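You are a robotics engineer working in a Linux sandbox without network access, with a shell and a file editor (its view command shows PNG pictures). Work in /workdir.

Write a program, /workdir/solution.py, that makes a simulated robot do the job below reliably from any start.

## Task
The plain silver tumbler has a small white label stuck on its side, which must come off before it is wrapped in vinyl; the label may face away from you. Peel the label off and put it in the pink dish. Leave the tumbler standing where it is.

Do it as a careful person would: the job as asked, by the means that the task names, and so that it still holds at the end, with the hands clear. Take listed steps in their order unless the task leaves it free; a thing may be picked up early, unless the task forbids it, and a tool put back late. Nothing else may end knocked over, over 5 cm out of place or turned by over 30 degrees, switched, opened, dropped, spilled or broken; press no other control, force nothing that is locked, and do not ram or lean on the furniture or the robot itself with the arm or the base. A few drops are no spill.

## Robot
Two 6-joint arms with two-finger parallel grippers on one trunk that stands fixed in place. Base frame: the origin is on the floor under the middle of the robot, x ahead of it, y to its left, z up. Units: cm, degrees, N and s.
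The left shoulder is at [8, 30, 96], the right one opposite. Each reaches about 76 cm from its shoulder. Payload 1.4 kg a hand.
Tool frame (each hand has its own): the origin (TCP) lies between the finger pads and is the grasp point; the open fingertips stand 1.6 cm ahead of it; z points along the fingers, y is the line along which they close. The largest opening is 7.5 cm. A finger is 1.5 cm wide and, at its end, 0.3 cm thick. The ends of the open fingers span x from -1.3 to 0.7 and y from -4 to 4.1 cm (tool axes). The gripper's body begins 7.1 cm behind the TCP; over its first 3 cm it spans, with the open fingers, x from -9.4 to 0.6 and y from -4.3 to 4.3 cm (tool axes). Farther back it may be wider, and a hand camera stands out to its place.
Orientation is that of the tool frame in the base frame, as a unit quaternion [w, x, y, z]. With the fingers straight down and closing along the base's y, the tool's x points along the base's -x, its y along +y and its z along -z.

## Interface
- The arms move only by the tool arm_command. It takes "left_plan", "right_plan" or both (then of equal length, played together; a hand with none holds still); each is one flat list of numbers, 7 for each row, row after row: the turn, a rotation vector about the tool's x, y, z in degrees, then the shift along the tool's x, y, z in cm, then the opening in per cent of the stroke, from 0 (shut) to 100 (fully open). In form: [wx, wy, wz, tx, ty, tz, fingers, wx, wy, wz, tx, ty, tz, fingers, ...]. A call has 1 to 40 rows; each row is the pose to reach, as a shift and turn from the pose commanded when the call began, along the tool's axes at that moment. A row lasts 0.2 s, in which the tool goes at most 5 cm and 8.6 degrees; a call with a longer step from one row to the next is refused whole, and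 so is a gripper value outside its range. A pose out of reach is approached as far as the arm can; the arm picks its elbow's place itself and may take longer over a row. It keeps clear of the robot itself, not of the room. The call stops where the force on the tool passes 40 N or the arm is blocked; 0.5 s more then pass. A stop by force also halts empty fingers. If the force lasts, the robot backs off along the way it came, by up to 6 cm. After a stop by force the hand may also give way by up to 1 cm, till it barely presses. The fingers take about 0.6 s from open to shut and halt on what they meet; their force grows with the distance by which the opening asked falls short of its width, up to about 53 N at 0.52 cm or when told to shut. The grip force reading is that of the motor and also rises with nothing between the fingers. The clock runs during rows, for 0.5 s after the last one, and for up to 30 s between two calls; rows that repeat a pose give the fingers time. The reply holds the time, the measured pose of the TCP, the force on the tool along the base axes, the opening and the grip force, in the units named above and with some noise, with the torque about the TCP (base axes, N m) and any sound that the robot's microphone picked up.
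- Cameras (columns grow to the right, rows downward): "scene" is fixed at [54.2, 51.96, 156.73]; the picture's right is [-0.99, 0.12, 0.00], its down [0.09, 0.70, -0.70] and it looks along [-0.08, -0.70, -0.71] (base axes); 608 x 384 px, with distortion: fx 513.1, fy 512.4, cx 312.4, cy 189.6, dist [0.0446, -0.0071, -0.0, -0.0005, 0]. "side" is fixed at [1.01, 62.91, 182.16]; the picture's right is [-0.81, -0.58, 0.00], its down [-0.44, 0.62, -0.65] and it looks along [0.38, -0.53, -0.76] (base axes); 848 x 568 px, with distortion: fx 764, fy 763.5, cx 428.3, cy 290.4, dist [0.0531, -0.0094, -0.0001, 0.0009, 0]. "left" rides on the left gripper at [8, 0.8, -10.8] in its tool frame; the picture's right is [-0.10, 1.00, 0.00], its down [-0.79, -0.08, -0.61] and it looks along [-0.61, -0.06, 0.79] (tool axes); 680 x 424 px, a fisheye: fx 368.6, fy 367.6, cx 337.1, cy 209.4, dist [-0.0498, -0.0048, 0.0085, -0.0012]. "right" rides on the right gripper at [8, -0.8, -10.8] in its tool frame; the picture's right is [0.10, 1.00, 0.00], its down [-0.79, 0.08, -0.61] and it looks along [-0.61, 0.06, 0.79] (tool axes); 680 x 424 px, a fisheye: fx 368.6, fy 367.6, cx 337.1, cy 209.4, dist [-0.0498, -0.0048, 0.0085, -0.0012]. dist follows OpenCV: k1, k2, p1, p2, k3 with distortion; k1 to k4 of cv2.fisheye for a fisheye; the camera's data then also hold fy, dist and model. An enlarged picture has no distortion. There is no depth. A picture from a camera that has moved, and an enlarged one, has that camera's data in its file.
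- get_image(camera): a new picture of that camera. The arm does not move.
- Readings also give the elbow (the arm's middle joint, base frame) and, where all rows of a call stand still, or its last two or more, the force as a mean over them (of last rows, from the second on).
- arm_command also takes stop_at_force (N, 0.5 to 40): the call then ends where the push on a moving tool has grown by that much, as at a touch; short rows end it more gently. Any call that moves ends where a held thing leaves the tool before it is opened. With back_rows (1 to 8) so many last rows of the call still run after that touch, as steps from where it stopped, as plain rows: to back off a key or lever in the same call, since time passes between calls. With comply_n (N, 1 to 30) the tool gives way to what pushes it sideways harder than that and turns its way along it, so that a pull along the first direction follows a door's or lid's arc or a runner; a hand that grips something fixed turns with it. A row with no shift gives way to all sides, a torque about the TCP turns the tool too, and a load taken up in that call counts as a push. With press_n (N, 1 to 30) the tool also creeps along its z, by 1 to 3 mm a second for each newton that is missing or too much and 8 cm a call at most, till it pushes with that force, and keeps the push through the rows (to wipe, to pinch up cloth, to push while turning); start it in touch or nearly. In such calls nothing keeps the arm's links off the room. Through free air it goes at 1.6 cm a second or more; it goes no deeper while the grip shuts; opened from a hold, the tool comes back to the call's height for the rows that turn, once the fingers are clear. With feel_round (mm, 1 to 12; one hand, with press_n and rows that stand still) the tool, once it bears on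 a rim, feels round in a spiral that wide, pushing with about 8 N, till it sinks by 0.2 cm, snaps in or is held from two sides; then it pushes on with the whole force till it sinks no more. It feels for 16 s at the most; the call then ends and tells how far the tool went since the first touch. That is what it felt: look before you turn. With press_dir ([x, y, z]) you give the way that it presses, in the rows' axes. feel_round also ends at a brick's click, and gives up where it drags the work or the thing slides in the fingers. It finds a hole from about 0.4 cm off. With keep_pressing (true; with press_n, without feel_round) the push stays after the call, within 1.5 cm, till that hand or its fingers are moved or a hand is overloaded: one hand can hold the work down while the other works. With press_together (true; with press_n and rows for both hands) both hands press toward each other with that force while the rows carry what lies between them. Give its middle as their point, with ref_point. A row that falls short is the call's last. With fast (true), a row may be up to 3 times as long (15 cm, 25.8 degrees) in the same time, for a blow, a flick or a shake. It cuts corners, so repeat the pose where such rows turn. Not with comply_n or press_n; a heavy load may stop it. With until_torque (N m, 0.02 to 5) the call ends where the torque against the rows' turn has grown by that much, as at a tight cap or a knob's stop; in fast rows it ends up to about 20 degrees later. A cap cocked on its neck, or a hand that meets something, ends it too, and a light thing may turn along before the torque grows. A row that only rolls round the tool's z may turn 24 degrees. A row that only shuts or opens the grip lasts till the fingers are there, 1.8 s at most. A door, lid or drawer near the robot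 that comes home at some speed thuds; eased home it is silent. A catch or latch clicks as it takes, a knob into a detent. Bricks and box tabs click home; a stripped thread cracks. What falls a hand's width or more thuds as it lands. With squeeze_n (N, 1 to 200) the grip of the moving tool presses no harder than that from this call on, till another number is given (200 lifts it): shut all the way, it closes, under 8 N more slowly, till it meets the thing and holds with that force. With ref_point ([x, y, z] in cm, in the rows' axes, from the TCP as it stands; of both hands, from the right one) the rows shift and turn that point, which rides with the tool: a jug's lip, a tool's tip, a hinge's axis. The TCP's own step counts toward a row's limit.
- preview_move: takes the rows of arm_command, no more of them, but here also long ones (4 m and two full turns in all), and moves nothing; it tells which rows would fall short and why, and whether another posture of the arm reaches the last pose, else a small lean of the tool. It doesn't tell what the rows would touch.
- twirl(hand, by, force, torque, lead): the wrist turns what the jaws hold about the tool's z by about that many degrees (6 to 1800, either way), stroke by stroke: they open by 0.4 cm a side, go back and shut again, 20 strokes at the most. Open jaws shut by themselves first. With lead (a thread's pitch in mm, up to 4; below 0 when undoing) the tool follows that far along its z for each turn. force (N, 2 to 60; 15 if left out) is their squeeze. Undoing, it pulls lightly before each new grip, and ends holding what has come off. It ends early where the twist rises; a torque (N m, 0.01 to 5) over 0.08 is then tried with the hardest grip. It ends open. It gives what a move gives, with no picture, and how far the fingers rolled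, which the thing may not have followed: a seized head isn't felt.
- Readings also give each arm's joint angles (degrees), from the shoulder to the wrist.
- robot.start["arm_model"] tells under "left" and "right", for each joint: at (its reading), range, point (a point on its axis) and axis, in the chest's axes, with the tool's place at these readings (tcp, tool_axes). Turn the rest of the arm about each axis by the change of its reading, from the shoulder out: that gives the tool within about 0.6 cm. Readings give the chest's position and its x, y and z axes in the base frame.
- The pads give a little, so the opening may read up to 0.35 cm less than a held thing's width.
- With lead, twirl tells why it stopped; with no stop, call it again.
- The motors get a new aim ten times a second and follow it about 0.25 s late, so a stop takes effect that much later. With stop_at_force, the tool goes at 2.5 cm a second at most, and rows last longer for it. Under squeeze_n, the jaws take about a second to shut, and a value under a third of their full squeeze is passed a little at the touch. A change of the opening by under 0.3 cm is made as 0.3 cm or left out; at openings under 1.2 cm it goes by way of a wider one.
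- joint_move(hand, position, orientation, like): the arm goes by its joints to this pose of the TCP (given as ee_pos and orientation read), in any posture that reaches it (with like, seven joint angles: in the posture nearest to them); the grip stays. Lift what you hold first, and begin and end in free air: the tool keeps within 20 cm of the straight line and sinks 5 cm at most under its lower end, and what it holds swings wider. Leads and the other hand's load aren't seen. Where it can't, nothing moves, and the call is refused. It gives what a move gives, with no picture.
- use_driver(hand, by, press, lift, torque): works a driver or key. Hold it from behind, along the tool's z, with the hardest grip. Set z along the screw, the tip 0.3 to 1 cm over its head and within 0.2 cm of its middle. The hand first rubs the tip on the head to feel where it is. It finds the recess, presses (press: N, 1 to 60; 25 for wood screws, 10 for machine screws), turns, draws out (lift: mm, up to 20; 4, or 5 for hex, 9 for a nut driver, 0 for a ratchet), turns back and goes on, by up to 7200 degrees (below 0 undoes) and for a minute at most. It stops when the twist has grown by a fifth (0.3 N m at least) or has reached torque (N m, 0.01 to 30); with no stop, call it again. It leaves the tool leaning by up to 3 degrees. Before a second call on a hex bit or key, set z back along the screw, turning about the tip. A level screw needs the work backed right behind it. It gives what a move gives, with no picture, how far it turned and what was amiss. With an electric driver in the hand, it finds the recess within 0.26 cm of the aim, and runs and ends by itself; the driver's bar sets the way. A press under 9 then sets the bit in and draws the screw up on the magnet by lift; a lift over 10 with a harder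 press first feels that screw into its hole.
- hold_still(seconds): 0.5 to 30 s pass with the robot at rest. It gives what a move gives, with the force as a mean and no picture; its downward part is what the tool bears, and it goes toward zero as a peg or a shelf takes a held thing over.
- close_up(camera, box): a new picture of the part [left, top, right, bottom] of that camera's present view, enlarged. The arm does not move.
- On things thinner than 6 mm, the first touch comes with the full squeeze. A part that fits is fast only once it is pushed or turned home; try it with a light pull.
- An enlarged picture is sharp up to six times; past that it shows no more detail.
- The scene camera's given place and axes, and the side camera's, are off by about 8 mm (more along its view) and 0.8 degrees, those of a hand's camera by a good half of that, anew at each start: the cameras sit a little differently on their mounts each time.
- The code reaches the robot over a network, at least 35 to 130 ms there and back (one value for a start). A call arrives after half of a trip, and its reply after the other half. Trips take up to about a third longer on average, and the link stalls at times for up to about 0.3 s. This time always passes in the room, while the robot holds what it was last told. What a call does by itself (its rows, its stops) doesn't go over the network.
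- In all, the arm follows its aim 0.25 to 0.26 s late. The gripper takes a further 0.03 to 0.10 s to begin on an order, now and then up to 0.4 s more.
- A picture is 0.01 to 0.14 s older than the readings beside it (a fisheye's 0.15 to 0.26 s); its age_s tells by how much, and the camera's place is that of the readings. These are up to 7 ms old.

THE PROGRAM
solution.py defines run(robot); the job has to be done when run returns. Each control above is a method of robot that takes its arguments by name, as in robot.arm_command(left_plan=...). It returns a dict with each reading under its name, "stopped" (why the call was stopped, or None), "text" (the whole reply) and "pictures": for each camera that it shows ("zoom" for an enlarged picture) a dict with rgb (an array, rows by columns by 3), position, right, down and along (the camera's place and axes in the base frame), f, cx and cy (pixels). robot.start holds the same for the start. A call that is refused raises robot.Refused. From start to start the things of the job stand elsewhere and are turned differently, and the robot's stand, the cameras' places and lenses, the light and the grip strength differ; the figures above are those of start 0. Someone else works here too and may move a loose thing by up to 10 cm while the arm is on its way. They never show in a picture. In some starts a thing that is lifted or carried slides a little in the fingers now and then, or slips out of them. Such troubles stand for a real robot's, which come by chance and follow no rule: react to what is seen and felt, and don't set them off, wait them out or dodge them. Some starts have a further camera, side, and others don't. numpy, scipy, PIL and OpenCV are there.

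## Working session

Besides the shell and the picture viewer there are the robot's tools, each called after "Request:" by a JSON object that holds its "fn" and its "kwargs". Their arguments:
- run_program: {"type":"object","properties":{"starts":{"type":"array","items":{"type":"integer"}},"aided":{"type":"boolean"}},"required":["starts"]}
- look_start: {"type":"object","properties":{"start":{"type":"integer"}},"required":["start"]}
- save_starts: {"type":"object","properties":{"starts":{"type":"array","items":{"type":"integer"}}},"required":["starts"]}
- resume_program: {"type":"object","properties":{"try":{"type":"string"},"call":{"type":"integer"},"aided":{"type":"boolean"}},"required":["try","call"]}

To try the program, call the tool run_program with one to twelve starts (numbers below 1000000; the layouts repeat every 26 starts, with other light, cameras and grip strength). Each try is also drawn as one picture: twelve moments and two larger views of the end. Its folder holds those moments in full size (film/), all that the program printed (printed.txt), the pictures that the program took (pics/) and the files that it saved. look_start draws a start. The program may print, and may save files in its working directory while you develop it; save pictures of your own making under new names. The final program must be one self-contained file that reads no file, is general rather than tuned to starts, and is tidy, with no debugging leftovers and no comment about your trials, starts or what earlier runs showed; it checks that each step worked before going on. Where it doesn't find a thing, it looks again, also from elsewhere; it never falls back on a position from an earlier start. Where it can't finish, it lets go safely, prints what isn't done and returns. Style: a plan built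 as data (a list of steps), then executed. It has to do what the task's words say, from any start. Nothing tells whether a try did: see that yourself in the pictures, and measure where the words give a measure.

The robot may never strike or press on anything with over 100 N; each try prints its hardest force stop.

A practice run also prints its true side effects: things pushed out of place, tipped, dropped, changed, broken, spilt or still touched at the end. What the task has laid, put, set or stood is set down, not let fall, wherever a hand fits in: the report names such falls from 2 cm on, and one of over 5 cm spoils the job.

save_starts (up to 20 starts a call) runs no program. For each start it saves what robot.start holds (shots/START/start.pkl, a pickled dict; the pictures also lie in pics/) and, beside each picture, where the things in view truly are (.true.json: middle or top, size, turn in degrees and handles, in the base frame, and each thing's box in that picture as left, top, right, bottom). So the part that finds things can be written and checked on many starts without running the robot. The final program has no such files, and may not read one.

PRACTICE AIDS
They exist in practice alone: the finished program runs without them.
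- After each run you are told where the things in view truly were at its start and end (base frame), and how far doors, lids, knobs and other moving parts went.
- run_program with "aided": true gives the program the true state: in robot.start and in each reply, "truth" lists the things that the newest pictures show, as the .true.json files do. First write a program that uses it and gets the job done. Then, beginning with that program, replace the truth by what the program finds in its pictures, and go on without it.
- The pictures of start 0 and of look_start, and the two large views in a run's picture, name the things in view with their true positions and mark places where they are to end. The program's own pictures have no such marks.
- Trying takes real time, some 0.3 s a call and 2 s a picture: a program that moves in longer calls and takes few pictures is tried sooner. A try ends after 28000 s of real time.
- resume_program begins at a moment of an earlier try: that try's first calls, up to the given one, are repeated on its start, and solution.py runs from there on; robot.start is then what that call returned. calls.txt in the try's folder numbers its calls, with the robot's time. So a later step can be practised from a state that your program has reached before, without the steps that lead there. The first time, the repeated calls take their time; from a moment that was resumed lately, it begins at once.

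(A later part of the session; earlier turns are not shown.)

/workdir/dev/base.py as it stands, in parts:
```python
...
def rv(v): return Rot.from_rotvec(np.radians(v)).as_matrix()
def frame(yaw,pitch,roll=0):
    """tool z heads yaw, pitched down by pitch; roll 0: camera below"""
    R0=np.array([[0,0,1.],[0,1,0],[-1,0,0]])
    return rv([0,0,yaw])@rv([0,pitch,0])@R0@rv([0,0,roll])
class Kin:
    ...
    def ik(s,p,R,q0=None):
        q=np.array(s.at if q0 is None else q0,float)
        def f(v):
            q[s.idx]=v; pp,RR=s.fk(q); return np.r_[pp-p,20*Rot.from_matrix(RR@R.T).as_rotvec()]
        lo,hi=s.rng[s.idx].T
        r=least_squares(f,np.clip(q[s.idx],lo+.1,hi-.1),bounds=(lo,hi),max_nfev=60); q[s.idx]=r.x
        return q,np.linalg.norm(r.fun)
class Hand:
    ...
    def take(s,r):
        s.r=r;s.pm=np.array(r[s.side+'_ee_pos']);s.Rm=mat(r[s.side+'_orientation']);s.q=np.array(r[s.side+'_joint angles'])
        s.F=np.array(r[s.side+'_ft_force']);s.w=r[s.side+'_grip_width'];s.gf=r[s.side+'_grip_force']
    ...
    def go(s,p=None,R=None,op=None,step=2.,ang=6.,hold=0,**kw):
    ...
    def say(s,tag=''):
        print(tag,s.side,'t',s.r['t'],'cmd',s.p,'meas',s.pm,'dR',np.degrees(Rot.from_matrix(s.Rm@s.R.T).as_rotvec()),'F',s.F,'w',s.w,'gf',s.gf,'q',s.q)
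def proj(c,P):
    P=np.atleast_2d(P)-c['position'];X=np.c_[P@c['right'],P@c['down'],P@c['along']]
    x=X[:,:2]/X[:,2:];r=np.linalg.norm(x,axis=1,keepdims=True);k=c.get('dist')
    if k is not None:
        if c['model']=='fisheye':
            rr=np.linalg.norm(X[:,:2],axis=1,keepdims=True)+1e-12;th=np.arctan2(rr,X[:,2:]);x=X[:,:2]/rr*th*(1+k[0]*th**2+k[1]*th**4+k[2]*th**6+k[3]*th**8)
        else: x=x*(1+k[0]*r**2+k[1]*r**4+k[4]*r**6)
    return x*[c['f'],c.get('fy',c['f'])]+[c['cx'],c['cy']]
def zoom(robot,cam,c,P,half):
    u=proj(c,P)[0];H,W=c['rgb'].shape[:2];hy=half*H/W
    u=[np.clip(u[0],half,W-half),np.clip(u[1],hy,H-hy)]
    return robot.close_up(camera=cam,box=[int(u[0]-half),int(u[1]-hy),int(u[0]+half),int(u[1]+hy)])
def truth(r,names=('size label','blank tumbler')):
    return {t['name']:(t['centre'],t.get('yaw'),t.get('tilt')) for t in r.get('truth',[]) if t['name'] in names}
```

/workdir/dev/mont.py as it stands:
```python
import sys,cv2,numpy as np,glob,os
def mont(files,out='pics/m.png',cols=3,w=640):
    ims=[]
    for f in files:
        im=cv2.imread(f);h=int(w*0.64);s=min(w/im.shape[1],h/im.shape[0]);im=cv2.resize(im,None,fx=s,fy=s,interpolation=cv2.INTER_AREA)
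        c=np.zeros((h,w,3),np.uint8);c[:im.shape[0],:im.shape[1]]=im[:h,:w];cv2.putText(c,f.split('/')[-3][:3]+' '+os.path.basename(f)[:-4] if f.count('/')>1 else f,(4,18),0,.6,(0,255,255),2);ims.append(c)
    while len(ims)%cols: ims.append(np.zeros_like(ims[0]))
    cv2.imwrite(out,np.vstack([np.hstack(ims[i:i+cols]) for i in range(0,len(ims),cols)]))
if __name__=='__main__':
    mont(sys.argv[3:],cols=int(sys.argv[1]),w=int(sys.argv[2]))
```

View /workdir/pics/m.png

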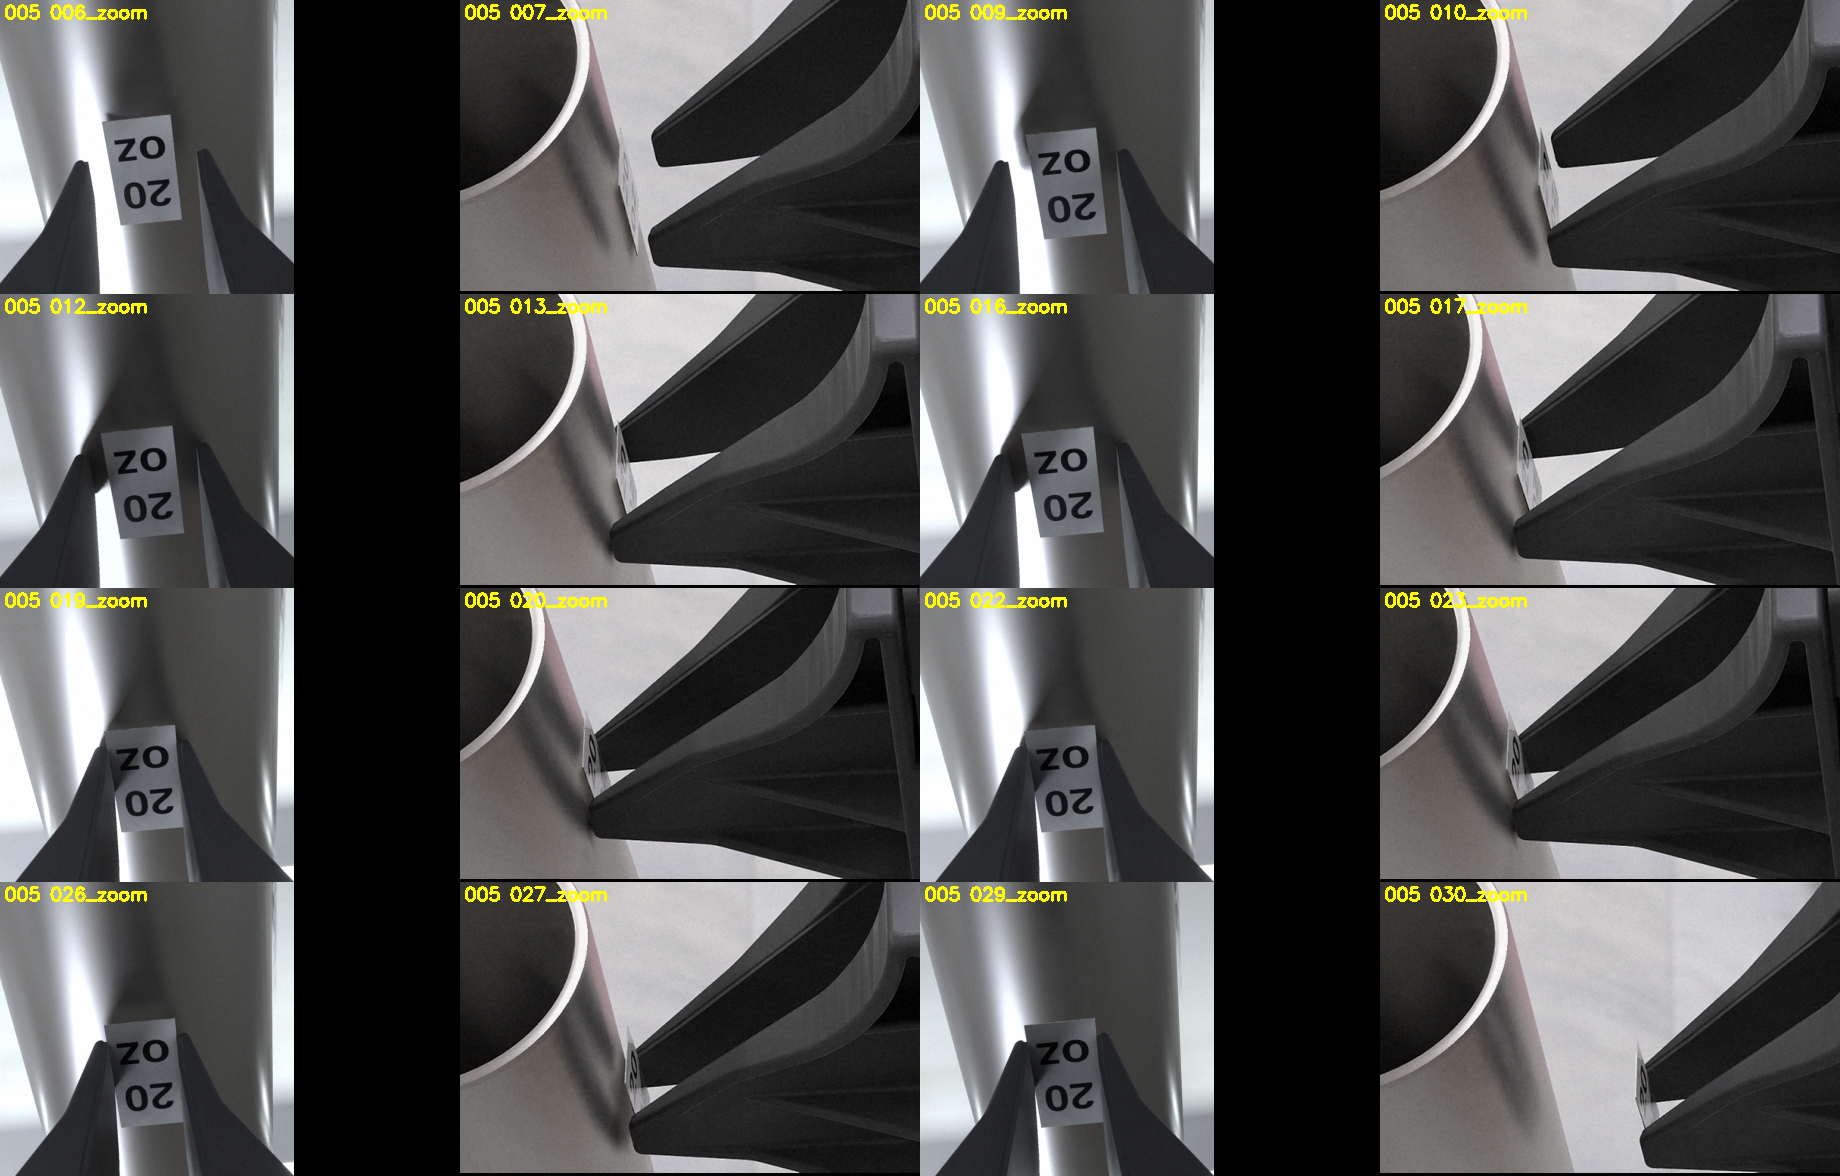

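```bash
cd /workdir; cat >> dev/base.py <<'E'
class Reach:
    """closed-form posture of one arm"""
    def __init__(s,start,side):
        k=Kin(start,side);s.k=k;P=k.pt;s.hub=P[0][:2];s.sh=np.array([np.linalg.norm(P[1][:2]-s.hub),P[1][2]])
        s.l1=np.linalg.norm(P[3]-P[1]);s.l2=np.linalg.norm(P[4]-P[3])
        W=P[5]+k.ax[5]*((P[6]-P[5])@k.ax[5]);s.l3=np.linalg.norm(W-P[4]);s.W=k.R.T@(W-k.tcp)
        s.sign=np.array([k.ax[0][2],1,1,1,-k.ax[5]@k.R[:,0],k.ax[6]@k.R[:,2]]).round()
        s.zero=0;s.zero=k.at[k.idx]-s.solve(k.tcp,k.R)[0]
    def solve(s,p,R):
        W=p+R@s.W;d=W[:2]-s.hub;yaw=np.arctan2(d[1],d[0]);A=rv([0,0,-np.degrees(yaw)])@R;z=A[:,2]
        pit=np.arctan2(-z[2],z[0]);sw=np.arcsin(z[1]);B=(rv([0,np.degrees(pit),0])@rv([0,0,np.degrees(sw)])@frame(0,0)).T@A
        roll=np.arctan2(B[1,0],B[0,0])
        v=np.array([np.linalg.norm(d),W[2]])-s.sh-s.l3*np.array([np.cos(pit),-np.sin(pit)]);D=np.linalg.norm(v)
        bend=np.arccos(np.clip((D*D-s.l1**2-s.l2**2)/(2*s.l1*s.l2),-1,1))
        up=np.arctan2(v[0],v[1])-np.arctan2(s.l2*np.sin(bend),s.l1+s.l2*np.cos(bend))
        q=np.degrees([yaw,up,bend,pit+np.pi/2-up-bend,sw,roll])*s.sign+s.zero
        lo,hi=s.k.rng[s.k.idx].T
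        return q,s.l1+s.l2-D,np.minimum(q-lo,hi-q).min()
E
cat > dev/reach.py <<'E'
exec(open('dev/base.py').read())
import pickle,json,glob
s=pickle.load(open('shots/0/start.pkl','rb'))
K={h:Reach(s,h) for h in('left','right')}
for h in K:
    p=np.array([60,3,95.]);R=frame(10,20,35);print(K[h].solve(p,R),K[h].k.ik(p,R),K[h].W,K[h].l1,K[h].l2,K[h].l3,K[h].sign,K[h].zero)
for i in range(26):
    T={}
    for f in glob.glob(f'shots/{i}/pics/*.true.json'):
        for t in json.load(open(f))['things']: T.setdefault(t['name'],t)
    lab=np.array(T['size label']['centre']);D=np.array(T['scrap dish']['centre']);o=f'{i} {lab} {D}'
    for h in K:
        sl=[round(float(K[h].solve(lab+[.5,0,0]-1.6*frame(0,pp)[:,2],frame(0,pp))[1]),1) for pp in (0,10)]
        d=D[:2]-K[h].hub;yaw=np.degrees(np.arctan2(d[1],d[0]));tip=np.r_[D[:2]-1.5*d/np.linalg.norm(d),81.5];mp=[]
        for roll in (0,90,-90):
            best=0
            for pit in range(5,90):
              for dy in (-10,-5,0,5,10):
                R=frame(yaw+dy,pit,roll);q,a,b=K[h].solve(tip-1.6*R[:,2],R)
                if a>.5 and b>2: best=pit
            mp.append(best)
        o+=f' | {h} slack {sl} maxpitch {mp}'
    print(o)
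E
python3 dev/reach.py
```

```text
(array([ 38.46,  45.08,  74.81,  -1.13, 134.69, -13.89]), np.float64(7.151391031954603), np.float64(43.31016822998856)) (array([ 38.46,  45.08,   0.  ,  74.81,  -1.13, 134.69, -13.88]), np.float64(4.113254337310559e-14)) [ -4.4   -0.   -16.63] 26.39925377733241 25.228388771382125 7.399605209177585 [-1.  1.  1.  1.  1. -1.] [  0.     0.    13.76 -13.76  90.     0.01]
(array([ 34.84,  39.6 ,  86.33, -14.06, 113.26,  44.  ]), np.float64(10.006508966369182), np.float64(64.74404853149534)) (array([ 34.84,  39.59,   0.  ,  86.33, -14.06, 113.26,  44.  ]), np.float64(4.2582618522266114e-13)) [ -4.4   -0.   -16.63] 26.39934279485003 25.227100507192656 7.400692033364637 [ 1.  1.  1.  1. -1.  1.] [  0.     0.    13.75 -13.75  90.01   0.01]
0 [63.3 10.  95. ] [51.8 -9.  81.5] | left slack [16.5, 14.8] maxpitch [65, 76, 76] | right slack [4.6, 3.1] maxpitch [86, 89, 89]
1 [68.3  5.  95. ] [ 66.6 -22.8  81.5] | left slack [9.8, 8.1] maxpitch [0, 0, 0] | right slack [4.2, 2.7] maxpitch [63, 74, 74]
2 [68.3  5.  95. ] [ 77.4 -12.9  81.5] | left slack [9.8, 8.1] maxpitch [0, 0, 0] | right slack [4.2, 2.7] maxpitch [33, 44, 44]
3 [68.3  0.  95. ] [ 60.1 -23.7  81.5] | left slack [7.2, 5.6] maxpitch [24, 34, 34] | right slack [7.2, 5.6] maxpitch [77, 88, 88]
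4 [68.3 10.  95. ] [ 77.2 -10.   81.5] | left slack [12.0, 10.3] maxpitch [0, 0, 0] | right slack [1.0, -0.5] maxpitch [31, 42, 42]
5 [68.3  0.  95. ] [60.4 -5.5 81.5] | left slack [7.2, 5.6] maxpitch [54, 65, 65] | right slack [7.2, 5.6] maxpitch [66, 77, 77]
6 [73.3 10.  95. ] [64.3  2.1 81.5] | left slack [7.4, 5.8] maxpitch [55, 66, 66] | right slack [-2.8, -4.3] maxpitch [51, 61, 61]
7 [68.3 10.  95. ] [59.9 -6.2 81.5] | left slack [12.0, 10.3] maxpitch [55, 65, 65] | right slack [1.0, -0.5] maxpitch [68, 79, 79]
8 [68.3  5.  95. ] [ 76.2 -17.   81.5] | left slack [9.8, 8.1] maxpitch [0, 0, 0] | right slack [4.2, 2.7] maxpitch [39, 49, 49]
9 [68.3  5.  95. ] [ 73.5 -15.3  81.5] | left slack [9.8, 8.1] maxpitch [0, 0, 0] | right slack [4.2, 2.7] maxpitch [45, 55, 55]
10 [68.3  5.  95. ] [57.7 -5.9 81.5] | left slack [9.8, 8.1] maxpitch [59, 70, 70] | right slack [4.2, 2.7] maxpitch [72, 83, 83]
11 [73.3  0.  95. ] [58.7 -8.5 81.5] | left slack [3.0, 1.4] maxpitch [54, 64, 64] | right slack [3.0, 1.4] maxpitch [72, 83, 83]
12 [73.3  5.  95. ] [ 60.6 -19.1  81.5] | left slack [5.4, 3.8] maxpitch [33, 44, 44] | right slack [0.2, -1.3] maxpitch [75, 86, 86]
13 [73.3  5.  95. ] [ 69.3 -18.9  81.5] | left slack [5.4, 3.8] maxpitch [0, 0, 0] | right slack [0.2, -1.3] maxpitch [56, 67, 67]
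14 [73.3  5.  95. ] [ 79.7 -12.1  81.5] | left slack [5.4, 3.8] maxpitch [0, 0, 0] | right slack [0.2, -1.3] maxpitch [25, 36, 36]
15 [68.3 10.  95. ] [65.1 -7.5 81.5] | left slack [12.0, 10.3] maxpitch [43, 53, 53] | right slack [1.0, -0.5] maxpitch [58, 69, 69]
16 [68.3  5.  95. ] [64.9 -8.4 81.5] | left slack [9.8, 8.1] maxpitch [42, 52, 52] | right slack [4.2, 2.7] maxpitch [59, 70, 70]
17 [63.3  5.  95. ] [ 56.1 -10.8  81.5] | left slack [14.1, 12.4] maxpitch [55, 66, 66] | right slack [8.1, 6.5] maxpitch [79, 89, 89]
18 [68.3  5.  95. ] [ 71.8 -10.5  81.5] | left slack [9.8, 8.1] maxpitch [19, 30, 30] | right slack [4.2, 2.7] maxpitch [46, 57, 56]
19 [68.3 10.  95. ] [54.2  0.8 81.5] | left slack [12.0, 10.3] maxpitch [73, 84, 84] | right slack [1.0, -0.5] maxpitch [71, 82, 82]
20 [63.3  5.  95. ] [ 69.2 -12.1  81.5] | left slack [14.1, 12.4] maxpitch [25, 35, 35] | right slack [8.1, 6.5] maxpitch [53, 64, 63]
21 [68.3  5.  95. ] [ 64.6 -19.3  81.5] | left slack [9.8, 8.1] maxpitch [22, 33, 33] | right slack [4.2, 2.7] maxpitch [66, 77, 77]
22 [68.3  0.  95. ] [ 62.8 -14.   81.5] | left slack [7.2, 5.6] maxpitch [38, 48, 48] | right slack [7.2, 5.6] maxpitch [67, 78, 78]
23 [73.3  5.  95. ] [ 71.3 -24.   81.5] | left slack [5.4, 3.8] maxpitch [0, 0, 0] | right slack [0.2, -1.3] maxpitch [53, 64, 64]
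24 [63.3 10.  95. ] [63.  -2.2 81.5] | left slack [16.5, 14.8] maxpitch [53, 64, 64] | right slack [4.6, 3.1] maxpitch [58, 69, 69]
25 [63.3  5.  95. ] [ 50.4 -13.   81.5] | left slack [14.1, 12.4] maxpitch [61, 72, 72] | right slack [8.1, 6.5] maxpitch [89, 89, 89]
```

```bash
cd /workdir; cat > dev/e3.py <<'E'
import pickle
def run(robot):
    lab=np.array(truth(robot.start)['size label'][0])
    D=np.array(truth(robot.start,['scrap dish'])['scrap dish'][0])
    K=Reach(robot.start,'right')
    side='right' if K.solve(lab+[-1.1,0,0],frame(0,0))[1]>0 else 'left'
    K=Reach(robot.start,side);H=Hand(robot,side);log=[]
    def look(tag,P=None,half=57):
        r=robot.get_image(camera=side);c=r['pictures'][side];H.take(r);H.say(tag);print('   ',truth(r,['size label','blank tumbler','scrap dish']))
        z=zoom(robot,side,c,P,half) if P is not None else None
        log.append(dict(tag=tag,side=side,p=H.pm,R=H.Rm,w=H.w,full=c,zoom=z and z['pictures']['zoom'],truth=r['truth'],box=None))
    tip=lambda:H.pm+H.Rm@[0,0,1.6]
    H.go(H.p+[0,0,12],step=4)
    H.go(lab+[-22,0,5],frame(0,35),step=3);look('far',lab,100)
    H.go(lab+[-12,0,1],frame(0,15),step=3,op=0);look('mid',lab,70);look('shut',tip())
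    H.go(lab+[-7,0,-.3],frame(0,0),op=60,hold=2);look('near',lab);look('open',tip(),100)
    H.go(lab+[-3.5,0,-.4],op=36,hold=2);look('close',lab)
    H.go(lab+[-.8,0,-.4],step=.4);look('touch',lab)
    H.go(op=0,hold=6,squeeze_n=3);look('pinch',lab)
    H.go(lab+[-4,0,0],step=.25);look('pulled',tip())
    H.go(lab+[-12,0,3],step=1.5);look('back',tip())
    d=D[:2]-K.hub;yaw=np.degrees(np.arctan2(d[1],d[0]));t=np.r_[D[:2]-4*d/np.linalg.norm(d),91]
    for pit in range(60,10,-5):
        R=frame(yaw,pit)
        if K.solve(t-1.6*R[:,2],R)[1]>1:break
    H.go(t-8*R[:,2],R,step=2);look('dish',D,130)
    pickle.dump(log,open('log.pkl','wb'))
E
cat dev/base.py dev/e3.py > solution.py
```

```text
(no output)
```

Request:
{"fn": "run_program", "kwargs": {"starts": [1,3,4,6,8,12,14,17], "aided": true}}

```text
start 1: the program crashed; ended at 4 s after 3 calls; force stops 0; side effects: none; picture: runs/006_start1/film.png
truly, at the start (base frame, cm): size label middle [68.3, 5.0, 95.0], turned -90.0 degrees; scrap dish middle [66.6, -22.8, 81.5], turned -40.0 degrees; vinyl wad middle [65.8, -22.0, 81.0], turned -40.0 degrees; vinyl wad middle [67.8, -23.7, 81.1], turned -40.0 degrees; blank tumbler middle [72.0, 5.0, 90.2], turned -180.0 degrees; resin ball middle [80.2, 42.9, 82.3], turned -90.0 degrees; vinyl squeegee middle [79.0, -45.1, 80.5], turned -82.0 degrees
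truly, at the end (base frame, cm): size label middle [68.3, 5.0, 95.0], turned -90.0 degrees; scrap dish middle [66.6, -22.8, 81.5], turned -40.0 degrees; blank tumbler middle [72.0, 5.0, 90.2], turned -180.0 degrees; vinyl wad middle [65.8, -22.0, 81.0], turned -40.0 degrees; vinyl wad middle [67.8, -23.7, 81.1], turned -40.0 degrees; vinyl overhang middle [84.2, 15.1, 83.6], its own corners [[83.7, 15.2, 80.0], [83.7, 15.2, 80.0], [84.6, 14.9, 80.0], [84.6, 14.9, 80.0]], 39% lying open; resin ball middle [80.2, 42.9, 82.3], turned -90.0 degrees
Traceback (most recent call last):
  File "solution.py", line 101, in run
    H.go(lab+[-22,0,5],frame(0,35),step=3);look('far',lab,100)
                                           ~~~~^^^^^^^^^^^^^^^
  File "solution.py", line 96, in look
    r=robot.get_image(camera=side);c=r['pictures'][side];H.take(r);H.say(tag);print('   ',truth(r,['size label','blank tumbler','scrap dish']))
                                                         ~~~~~~^^^
  File "solution.py", line 38, in take
    s.r=r;s.pm=np.array(r[s.side+'_ee_pos']);s.Rm=mat(r[s.side+'_orientation']);s.q=np.array(r[s.side+'_joint angles'])
                        ~^^^^^^^^^^^^^^^^^^
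KeyError: 'right_ee_pos'

start 3: the program crashed; ended at 5 s after 3 calls; force stops 0; side effects: none; picture: runs/006_start3/film.png
truly, at the start (base frame, cm): size label middle [68.3, 0.0, 95.0], turned -90.0 degrees; scrap dish middle [60.1, -23.7, 81.5], turned -160.0 degrees; vinyl wad middle [58.7, -24.2, 81.1], turned -160.0 degrees; vinyl wad middle [61.2, -23.4, 81.0], turned -160.0 degrees; resin ball middle [80.2, 37.9, 82.3], turned -90.0 degrees; blank tumbler middle [72.0, 0.0, 90.2], turned -180.0 degrees
truly, at the end (base frame, cm): size label middle [68.3, 0.0, 95.0], turned -90.0 degrees; scrap dish middle [60.1, -23.7, 81.5], turned -160.0 degrees; blank tumbler middle [72.0, 0.0, 90.2], turned -180.0 degrees; vinyl wad middle [58.7, -24.2, 81.1], turned -160.0 degrees; vinyl wad middle [61.2, -23.4, 81.0], turned -160.0 degrees; resin ball middle [80.2, 37.9, 82.3], turned -90.0 degrees; vinyl overhang middle [84.2, 10.1, 83.6], its own corners [[83.7, 10.2, 80.0], [83.7, 10.2, 80.0], [84.6, 9.9, 80.0], [84.6, 9.9, 80.0]], 39% lying open
Traceback (most recent call last):
  File "solution.py", line 101, in run
    H.go(lab+[-22,0,5],frame(0,35),step=3);look('far',lab,100)
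                                           ~~~~^^^^^^^^^^^^^^^
  File "solution.py", line 96, in look
    r=robot.get_image(camera=side);c=r['pictures'][side];H.take(r);H.say(tag);print('   ',truth(r,['size label','blank tumbler','scrap dish']))
                                                         ~~~~~~^^^
  File "solution.py", line 38, in take
    s.r=r;s.pm=np.array(r[s.side+'_ee_pos']);s.Rm=mat(r[s.side+'_orientation']);s.q=np.array(r[s.side+'_joint angles'])
                        ~^^^^^^^^^^^^^^^^^^
KeyError: 'right_ee_pos'

start 4: the program crashed; ended at 5 s after 3 calls; force stops 0; side effects: none; picture: runs/006_start4/film.png
truly, at the start (base frame, cm): size label middle [68.3, 10.0, 95.0], turned -90.0 degrees; scrap dish middle [77.2, -10.0, 81.5], turned -131.0 degrees; blank tumbler middle [72.0, 10.0, 90.2], turned -180.0 degrees; vinyl squeegee middle [79.0, -40.1, 80.5], turned -82.0 degrees; vinyl wad middle [76.3, -11.1, 81.1], turned -131.0 degrees; vinyl wad middle [78.0, -9.2, 81.0], turned -131.0 degrees; resin ball middle [80.2, 47.9, 82.3], turned -90.0 degrees
truly, at the end (base frame, cm): size label middle [68.3, 10.0, 95.0], turned -90.0 degrees; scrap dish middle [77.2, -10.0, 81.5], turned -131.0 degrees; blank tumbler middle [72.0, 10.0, 90.2], turned -180.0 degrees; vinyl wad middle [76.3, -11.1, 81.1], turned -131.0 degrees; vinyl wad middle [78.0, -9.2, 81.0], turned -131.0 degrees; vinyl overhang middle [84.2, 20.1, 83.6], its own corners [[83.7, 20.2, 80.0], [83.7, 20.2, 80.0], [84.6, 19.9, 80.0], [84.6, 19.9, 80.0]], 39% lying open; resin ball middle [80.2, 47.9, 82.3], turned -90.0 degrees
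Traceback (most recent call last):
  File "solution.py", line 101, in run
    H.go(lab+[-22,0,5],frame(0,35),step=3);look('far',lab,100)
                                           ~~~~^^^^^^^^^^^^^^^
  File "solution.py", line 96, in look
    r=robot.get_image(camera=side);c=r['pictures'][side];H.take(r);H.say(tag);print('   ',truth(r,['size label','blank tumbler','scrap dish']))
                                                         ~~~~~~^^^
  File "solution.py", line 38, in take
    s.r=r;s.pm=np.array(r[s.side+'_ee_pos']);s.Rm=mat(r[s.side+'_orientation']);s.q=np.array(r[s.side+'_joint angles'])
                        ~^^^^^^^^^^^^^^^^^^
KeyError: 'right_ee_pos'

start 6: the program crashed; ended at 4 s after 3 calls; force stops 0; side effects: none; picture: runs/006_start6/film.png
truly, at the start (base frame, cm): size label middle [73.3, 10.0, 95.0], turned -90.0 degrees; scrap dish middle [64.3, 2.1, 81.5], turned -26.0 degrees; vinyl wad middle [63.3, 2.6, 81.0], turned -26.0 degrees; vinyl wad middle [65.6, 1.5, 81.1], turned -26.0 degrees; blank tumbler middle [77.0, 10.0, 90.2], turned -180.0 degrees
truly, at the end (base frame, cm): size label middle [73.3, 10.0, 95.0], turned -90.0 degrees; scrap dish middle [64.3, 2.1, 81.5], turned -26.0 degrees; vinyl wad middle [63.3, 2.6, 81.0], turned -26.0 degrees; vinyl wad middle [65.6, 1.5, 81.1], turned -26.0 degrees; blank tumbler middle [77.0, 10.0, 90.2], turned -180.0 degrees; vinyl overhang middle [89.2, 20.1, 83.6], its own corners [[88.7, 20.2, 80.0], [88.7, 20.2, 80.0], [89.6, 19.9, 80.0], [89.6, 19.9, 80.0]], 39% lying open
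Traceback (most recent call last):
  File "solution.py", line 101, in run
    H.go(lab+[-22,0,5],frame(0,35),step=3);look('far',lab,100)
                                           ~~~~^^^^^^^^^^^^^^^
  File "solution.py", line 96, in look
    r=robot.get_image(camera=side);c=r['pictures'][side];H.take(r);H.say(tag);print('   ',truth(r,['size label','blank tumbler','scrap dish']))
                                                         ~~~~~~^^^
  File "solution.py", line 38, in take
    s.r=r;s.pm=np.array(r[s.side+'_ee_pos']);s.Rm=mat(r[s.side+'_orientation']);s.q=np.array(r[s.side+'_joint angles'])
                        ~^^^^^^^^^^^^^^^^^^
KeyError: 'left_ee_pos'

start 8: the program crashed; ended at 4 s after 3 calls; force stops 0; side effects: none; picture: runs/006_start8/film.png
truly, at the start (base frame, cm): size label middle [68.3, 5.0, 95.0], turned -90.0 degrees; scrap dish middle [76.2, -17.0, 81.5], turned -119.0 degrees; vinyl wad middle [75.5, -18.3, 81.1], turned -119.0 degrees; vinyl wad middle [76.8, -16.1, 81.0], turned -119.0 degrees; blank tumbler middle [72.0, 5.0, 90.2], turned -180.0 degrees; resin ball middle [80.2, 42.9, 82.3], turned -90.0 degrees; vinyl squeegee middle [79.0, -45.1, 80.5], turned -82.0 degrees
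truly, at the end (base frame, cm): size label middle [68.3, 5.0, 95.0], turned -90.0 degrees; scrap dish middle [76.2, -17.0, 81.5], turned -119.0 degrees; blank tumbler middle [72.0, 5.0, 90.2], turned -180.0 degrees; vinyl wad middle [76.8, -16.1, 81.0], turned -119.0 degrees; vinyl wad middle [75.5, -18.3, 81.1], turned -119.0 degrees; vinyl overhang middle [84.2, 15.1, 83.6], its own corners [[83.7, 15.2, 80.0], [83.7, 15.2, 80.0], [84.6, 14.9, 80.0], [84.6, 14.9, 80.0]], 39% lying open; resin ball middle [80.2, 42.9, 82.3], turned -90.0 degrees
Traceback (most recent call last):
  File "solution.py", line 101, in run
    H.go(lab+[-22,0,5],frame(0,35),step=3);look('far',lab,100)
                                           ~~~~^^^^^^^^^^^^^^^
  File "solution.py", line 96, in look
    r=robot.get_image(camera=side);c=r['pictures'][side];H.take(r);H.say(tag);print('   ',truth(r,['size label','blank tumbler','scrap dish']))
                                                         ~~~~~~^^^
  File "solution.py", line 38, in take
    s.r=r;s.pm=np.array(r[s.side+'_ee_pos']);s.Rm=mat(r[s.side+'_orientation']);s.q=np.array(r[s.side+'_joint angles'])
                        ~^^^^^^^^^^^^^^^^^^
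KeyError: 'right_ee_pos'

start 12: the program crashed; ended at 5 s after 3 calls; force stops 0; side effects: none; picture: runs/006_start12/film.png
truly, at the start (base frame, cm): size label middle [73.3, 5.0, 95.0], turned -90.0 degrees; scrap dish middle [60.6, -19.1, 81.5], turned -44.0 degrees; vinyl wad middle [59.9, -18.3, 81.0], turned -44.0 degrees; vinyl wad middle [61.7, -20.1, 81.1], turned -44.0 degrees; blank tumbler middle [77.0, 5.0, 90.2], turned -180.0 degrees
truly, at the end (base frame, cm): size label middle [73.3, 5.0, 95.0], turned -90.0 degrees; scrap dish middle [60.6, -19.1, 81.5], turned -44.0 degrees; blank tumbler middle [77.0, 5.0, 90.2], turned -180.0 degrees; vinyl wad middle [59.9, -18.3, 81.0], turned -44.0 degrees; vinyl wad middle [61.7, -20.1, 81.1], turned -44.0 degrees; vinyl overhang middle [89.2, 15.1, 83.6], its own corners [[88.7, 15.2, 80.0], [88.7, 15.2, 80.0], [89.6, 14.9, 80.0], [89.6, 14.9, 80.0]], 39% lying open
Traceback (most recent call last):
  File "solution.py", line 101, in run
    H.go(lab+[-22,0,5],frame(0,35),step=3);look('far',lab,100)
                                           ~~~~^^^^^^^^^^^^^^^
  File "solution.py", line 96, in look
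    r=robot.get_image(camera=side);c=r['pictures'][side];H.take(r);H.say(tag);print('   ',truth(r,['size label','blank tumbler','scrap dish']))
                                                         ~~~~~~^^^
  File "solution.py", line 38, in take
    s.r=r;s.pm=np.array(r[s.side+'_ee_pos']);s.Rm=mat(r[s.side+'_orientation']);s.q=np.array(r[s.side+'_joint angles'])
                        ~^^^^^^^^^^^^^^^^^^
KeyError: 'right_ee_pos'

start 14: the program crashed; ended at 5 s after 3 calls; force stops 0; side effects: none; picture: runs/006_start14/film.png
truly, at the start (base frame, cm): size label middle [73.3, 5.0, 95.0], turned -90.0 degrees; scrap dish middle [79.7, -12.1, 81.5], turned 161.0 degrees; vinyl wad middle [78.3, -11.6, 81.1], turned 161.0 degrees; blank tumbler middle [77.0, 5.0, 90.2], turned -180.0 degrees
truly, at the end (base frame, cm): size label middle [73.3, 5.0, 95.0], turned -90.0 degrees; scrap dish middle [79.7, -12.1, 81.5], turned 161.0 degrees; blank tumbler middle [77.0, 5.0, 90.2], turned -180.0 degrees; vinyl wad middle [78.3, -11.6, 81.1], turned 161.0 degrees; vinyl wad middle [80.7, -12.5, 81.0], turned 161.0 degrees; vinyl overhang middle [89.2, 15.1, 83.6], its own corners [[88.7, 15.2, 80.0], [88.7, 15.2, 80.0], [89.6, 14.9, 80.0], [89.6, 14.9, 80.0]], 39% lying open
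Traceback (most recent call last):
  File "solution.py", line 101, in run
    H.go(lab+[-22,0,5],frame(0,35),step=3);look('far',lab,100)
                                           ~~~~^^^^^^^^^^^^^^^
  File "solution.py", line 96, in look
    r=robot.get_image(camera=side);c=r['pictures'][side];H.take(r);H.say(tag);print('   ',truth(r,['size label','blank tumbler','scrap dish']))
                                                         ~~~~~~^^^
  File "solution.py", line 38, in take
    s.r=r;s.pm=np.array(r[s.side+'_ee_pos']);s.Rm=mat(r[s.side+'_orientation']);s.q=np.array(r[s.side+'_joint angles'])
                        ~^^^^^^^^^^^^^^^^^^
KeyError: 'right_ee_pos'

start 17: the program crashed; ended at 5 s after 3 calls; force stops 0; side effects: none; picture: runs/006_start17/film.png
truly, at the start (base frame, cm): size label middle [63.3, 5.0, 95.0], turned -90.0 degrees; scrap dish middle [56.1, -10.8, 81.5], turned -122.0 degrees; vinyl wad middle [55.3, -12.1, 81.1], turned -122.0 degrees; vinyl wad middle [56.7, -9.9, 81.0], turned -122.0 degrees; blank tumbler middle [67.0, 5.0, 90.2], turned -180.0 degrees; resin ball middle [75.2, 42.9, 82.3], turned -90.0 degrees; vinyl squeegee middle [74.0, -45.1, 80.5], turned -82.0 degrees; tumbler cradle middle [79.5, -32.0, 82.1], turned -90.0 degrees; vinyl overhang middle [79.2, 15.1, 83.6], its own corners [[78.7, 15.2, 80.0], [78.7, 15.2, 80.0], [79.6, 14.9, 80.0], [79.6, 14.9, 80.0]], 39% lying open; eye bolt middle [80.0, 43.4, 80.8], turned 100.0 degrees
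truly, at the end (base frame, cm): size label middle [63.3, 5.0, 95.0], turned -90.0 degrees; scrap dish middle [56.1, -10.8, 81.5], turned -122.0 degrees; blank tumbler middle [67.0, 5.0, 90.2], turned -180.0 degrees; vinyl wad middle [56.7, -9.9, 81.0], turned -122.0 degrees; vinyl wad middle [55.3, -12.1, 81.1], turned -122.0 degrees; resin ball middle [75.2, 42.9, 82.3], turned -90.0 degrees; vinyl overhang middle [79.2, 15.1, 83.6], its own corners [[78.7, 15.2, 80.0], [78.7, 15.2, 80.0], [79.6, 14.9, 80.0], [79.6, 14.9, 80.0]], 39% lying open; eye bolt middle [80.0, 43.4, 80.8], turned 100.0 degrees
Traceback (most recent call last):
  File "solution.py", line 101, in run
    H.go(lab+[-22,0,5],frame(0,35),step=3);look('far',lab,100)
                                           ~~~~^^^^^^^^^^^^^^^
  File "solution.py", line 96, in look
    r=robot.get_image(camera=side);c=r['pictures'][side];H.take(r);H.say(tag);print('   ',truth(r,['size label','blank tumbler','scrap dish']))
                                                         ~~~~~~^^^
  File "solution.py", line 38, in take
    s.r=r;s.pm=np.array(r[s.side+'_ee_pos']);s.Rm=mat(r[s.side+'_orientation']);s.q=np.array(r[s.side+'_joint angles'])
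                        ~^^^^^^^^^^^^^^^^^^
KeyError: 'right_ee_pos'
```

```bash
cd /workdir; sed -i "s/c=r\['pictures'\]\[side\];H.take(r);H.say(tag);print('   ',truth(r,\['size label','blank tumbler','scrap dish'\]))/c=r['pictures'][side];print(tag,H.p,H.pm,H.w,H.gf,list(truth(r).values())) if tag in('touch','pinch','pulled','dish') else 0/" dev/e3.py; cat dev/base.py dev/e3.py > solution.py; rm -rf runs/006*
```

```text
(no output)
```

Request:
{"fn": "run_program", "kwargs": {"starts": [14], "aided": true}}

```text
start 14: the program ran to its end; ended at 25 s after 32 calls; force stops 0; side effects: none; picture: runs/007_start14/film.png
truly, at the start (base frame, cm): size label middle [73.3, 5.0, 95.0], turned -90.0 degrees; scrap dish middle [79.7, -12.1, 81.5], turned 161.0 degrees; vinyl wad middle [78.3, -11.6, 81.1], turned 161.0 degrees; blank tumbler middle [77.0, 5.0, 90.2], turned -180.0 degrees
truly, at the end (base frame, cm): size label middle [73.3, 5.0, 95.0], turned -90.0 degrees; scrap dish middle [79.7, -12.1, 81.5], turned 161.0 degrees; vinyl wad middle [78.3, -11.6, 81.1], turned 161.0 degrees; vinyl wad middle [80.7, -12.5, 81.0], turned 161.0 degrees; blank tumbler middle [77.0, 5.0, 90.2], turned -180.0 degrees; tumbler cradle middle [89.5, -32.0, 82.1], turned -90.0 degrees; vinyl squeegee middle [84.0, -45.1, 80.5], turned -82.0 degrees; vinyl overhang middle [89.2, 15.1, 83.6], its own corners [[88.7, 15.2, 80.0], [88.7, 15.2, 80.0], [89.6, 14.9, 80.0], [89.6, 14.9, 80.0]], 39% lying open; long vinyl strip middle [95.3, 9.9, 81.2], its own corners [[99.4, 7.1, 82.6], [90.0, 13.5, 80.2], [90.4, 13.9, 80.1], [99.5, 7.1, 82.1]], 100% lying open; snowflake tumbler middle [98.8, 11.3, 83.7], turned -111.0 degrees; weeding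 pen button middle [103.4, -0.3, 80.6], slid to -0.0 (shut 0.0, open 0.5); weeding pen middle [105.9, -6.5, 80.7], turned 21.0 degrees
truly, parts that move: weeding pen button slides from 0 (shut) to 5 (open) mm: -0 at the start, -0 to -0 on the way, -0 at the end
touch [72.5  5.  94.6] [72.25  5.14 94.25] 2.74 0.2 [([73.3, 5.0, 95.0], -90.0, 90), ([77.0, 5.0, 90.2], -180.0, 0)]
pinch [72.5  5.  94.6] [72.31  5.15 94.66] 0.0 0.9 [([73.3, 5.0, 95.0], -90.0, 90), ([77.0, 5.0, 90.2], -180.0, 0)]
pulled [69.3  5.  95. ] [69.31  4.81 93.78] 0.0 1.5 [([73.3, 5.0, 95.0], -90.0, 90), ([77.0, 5.0, 90.2], -180.0, 0)]
dish [ 68.77 -14.76  94.38] [ 68.77 -14.7   95.15] 0.0 1.9 [([73.3, 5.0, 95.0], -90.0, 90), ([77.0, 5.0, 90.2], -180.0, 0)]
```

```bash
cd /workdir; python3 dev/mont.py 5 370 $(ls $(ls -d runs/* | tail -1)/pics/*.png | grep -v /000_)
```

```text
(no output)
```

View /workdir/pics/m.png

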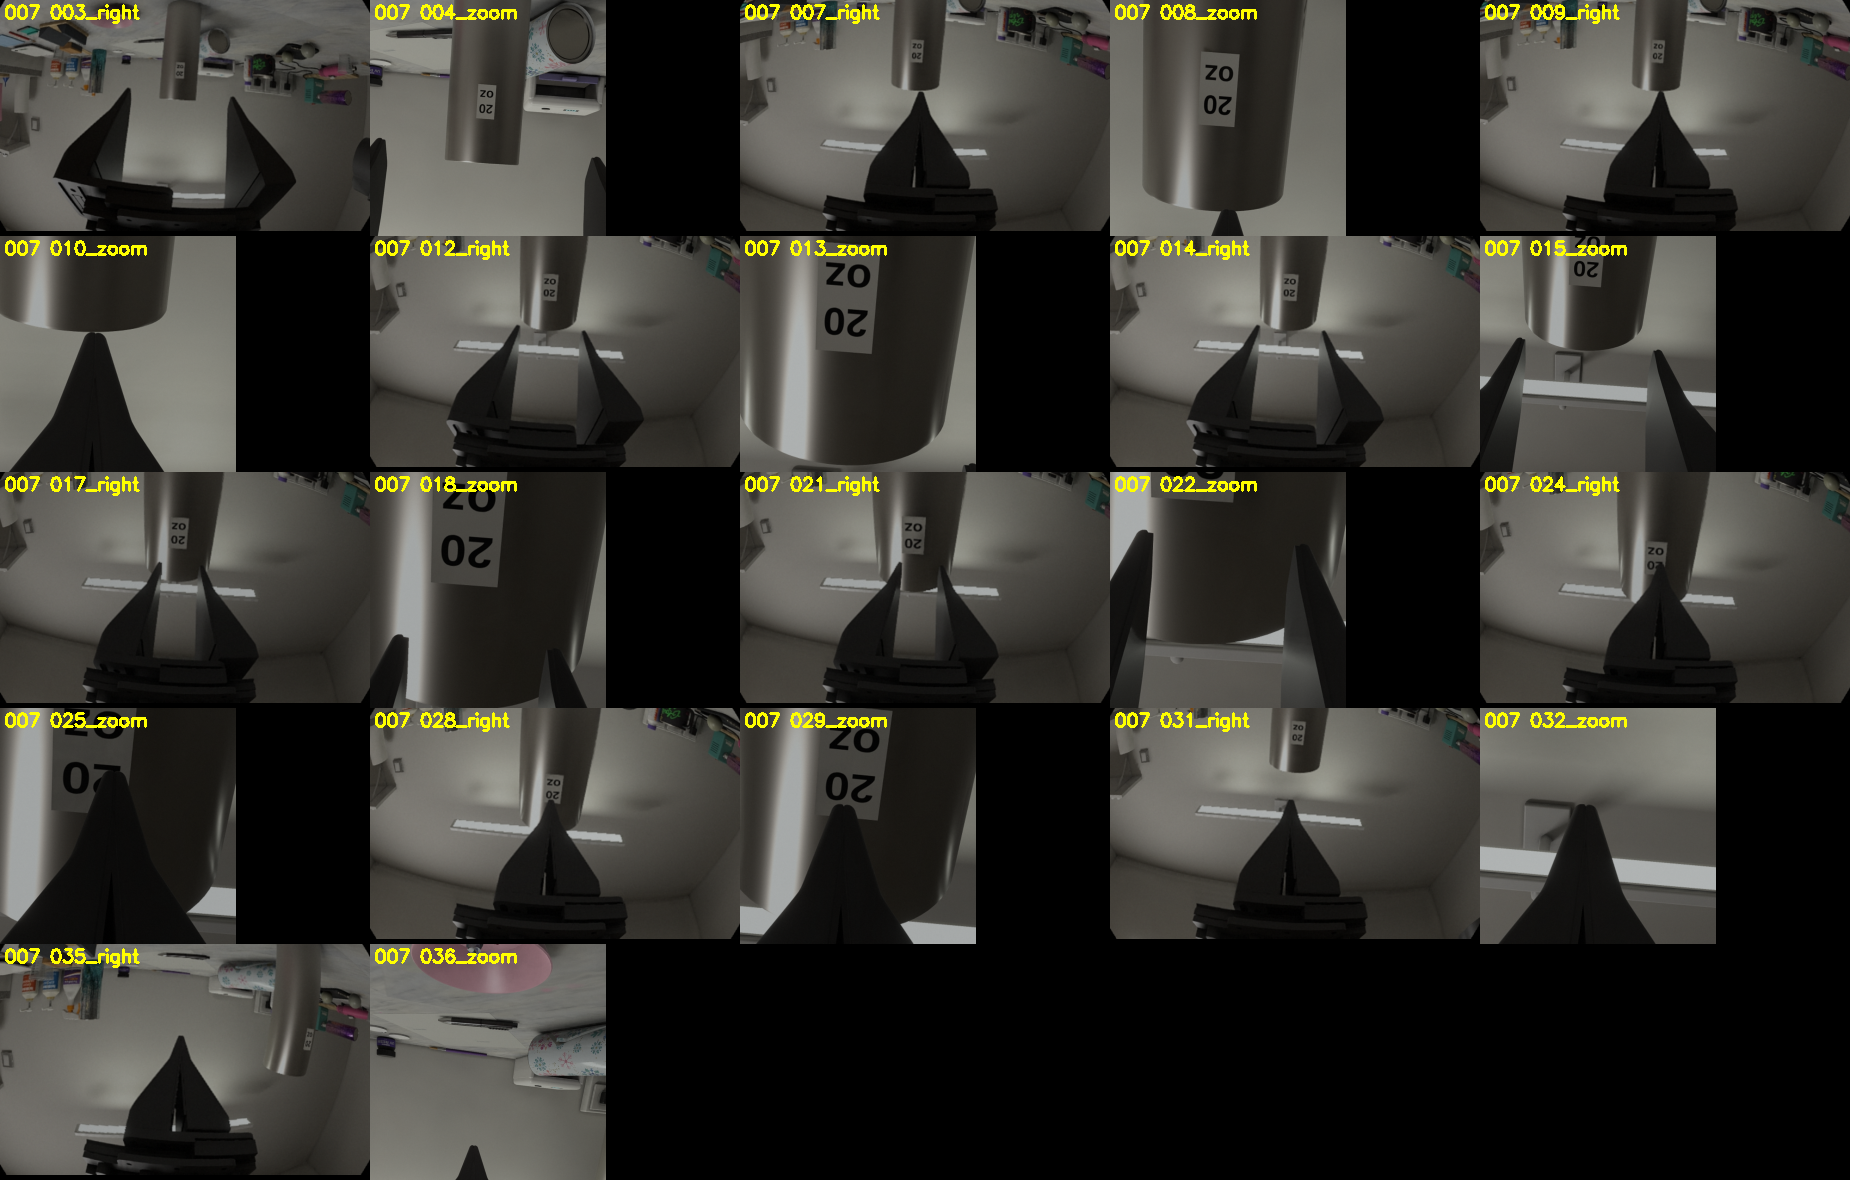

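```bash
cd /workdir; cat runs/007*/calls.txt | sed -n 12,26p; cat > dev/t1.py <<'E'
exec(open('dev/base.py').read())
import pickle,glob
log=pickle.load(open(glob.glob('runs/007*/log.pkl')[0],'rb'))
for l in log:
    c=l['full'];z=l['zoom']
    print(l['tag'],l['p'],c['position'],c['along'],c['age_s'],'|',z['position'],z['along'],z['f'],z['cx'],z['cy'],z['age_s'],z['rgb'].shape, proj(c,np.array([73.3,5,95])), 'mount',l['R'].T@(c['position']-l['p']),(l['R'].T@c['along']))
E
python3 dev/t1.py
```

```text
12 8.4 s close_up
13 8.5 s get_image
14 8.6 s close_up
15 10.0 s arm_command
16 10.1 s get_image
17 10.2 s close_up
18 12.2 s arm_command
19 12.3 s get_image
20 12.4 s close_up
21 15.8 s arm_command
22 15.9 s get_image
23 16.0 s close_up
24 19.2 s arm_command
25 19.3 s get_image
26 19.4 s close_up
far [ 51.04   4.57 100.05] [37.6   3.62 99.77] [1.   0.06 0.04] 0.242 | [37.6   3.63 99.76] [1.   0.06 0.04] 1159.2 358.3 554.8 0.219 (680, 680, 3) [[332.75 146.66]] mount [  8.03  -0.93 -10.78] [-0.61  0.06  0.79]
mid [61.04  5.23 96.37] [48.66  4.15 91.47] [0.92 0.06 0.38] 0.243 | [48.68  4.12 91.47] [0.92 0.06 0.38] 1667.1 360.3 790.1 0.22 (680, 680, 3) [[333.04 116.28]] mount [  7.95  -0.99 -10.69] [-0.61  0.06  0.79]
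shut [61.04  5.23 96.37] [48.7   4.1  91.46] [0.92 0.06 0.38] 0.22 | [48.7   4.11 91.46] [0.92 0.06 0.38] 2152.8 298.0 519.7 0.22 (680, 680, 3) [[334.08 116.76]] mount [  7.95  -1.04 -10.65] [-0.61  0.06  0.79]
near [66.17  5.18 95.05] [55.38  4.33 87.  ] [0.79 0.05 0.61] 0.244 | [55.36  4.35 87.01] [0.79 0.05 0.61] 2082.1 346.8 858.9 0.221 (680, 680, 3) [[336.25 122.24]] mount [  8.04  -0.89 -10.79] [-0.61  0.06  0.79]
open [66.17  5.18 95.05] [55.37  4.34 87.  ] [0.79 0.05 0.61] 0.221 | [55.38  4.33 87.  ] [0.79 0.05 0.61] 1186.3 329.5 443.2 0.221 (680, 680, 3) [[336.1  122.15]] mount [  8.04  -0.88 -10.8 ] [-0.61  0.06  0.79]
close [69.55  5.13 95.45] [58.9   4.31 87.28] [0.78 0.05 0.62] 0.232 | [58.9   4.31 87.28] [0.78 0.05 0.62] 2114.0 334.2 724.7 0.222 (680, 680, 3) [[338.4  144.58]] mount [  8.04  -0.91 -10.74] [-0.61  0.06  0.79]
touch [72.25  5.14 94.25] [61.45  4.24 86.65] [0.79 0.06 0.61] 0.243 | [61.56  4.31 86.87] [0.79 0.06 0.61] 2162.0 352.4 429.2 0.243 (680, 680, 3) [[335.4  195.39]] mount [  7.73  -0.83 -10.71] [-0.61  0.05  0.79]
pinch [72.31  5.15 94.66] [61.54  4.27 86.62] [0.79 0.06 0.61] 0.235 | [61.54  4.27 86.62] [0.79 0.06 0.61] 2162.0 352.4 423.4 0.235 (680, 680, 3) [[335.47 195.72]] mount [  8.04  -0.88 -10.77] [-0.61  0.06  0.79]
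pulled [69.31  4.81 93.78] [58.38  3.8  85.93] [0.8  0.07 0.59] 0.237 | [58.38  3.8  85.9 ] [0.8  0.07 0.59] 2152.8 322.1 519.2 0.247 (680, 680, 3) [[340.64 176.11]] mount [  8.05  -0.92 -10.8 ] [-0.61  0.06  0.79]
back [61.49  4.9  97.15] [50.61  3.93 89.3 ] [0.8  0.07 0.6 ] 0.248 | [50.57  3.93 89.33] [0.8  0.07 0.6 ] 2149.8 328.3 519.0 0.239 (680, 680, 3) [[343.73  65.43]] mount [  8.    -0.9  -10.78] [-0.61  0.06  0.79]
dish [ 68.77 -14.7   95.15] [ 56.19 -18.64  92.21] [0.93 0.28 0.23] 0.237 | [ 56.18 -18.63  92.21] [0.93 0.28 0.23] 787.4 307.7 668.2 0.237 (680, 680, 3) [[573.   193.55]] mount [  8.05  -0.92 -10.8 ] [-0.61  0.06  0.79]
```

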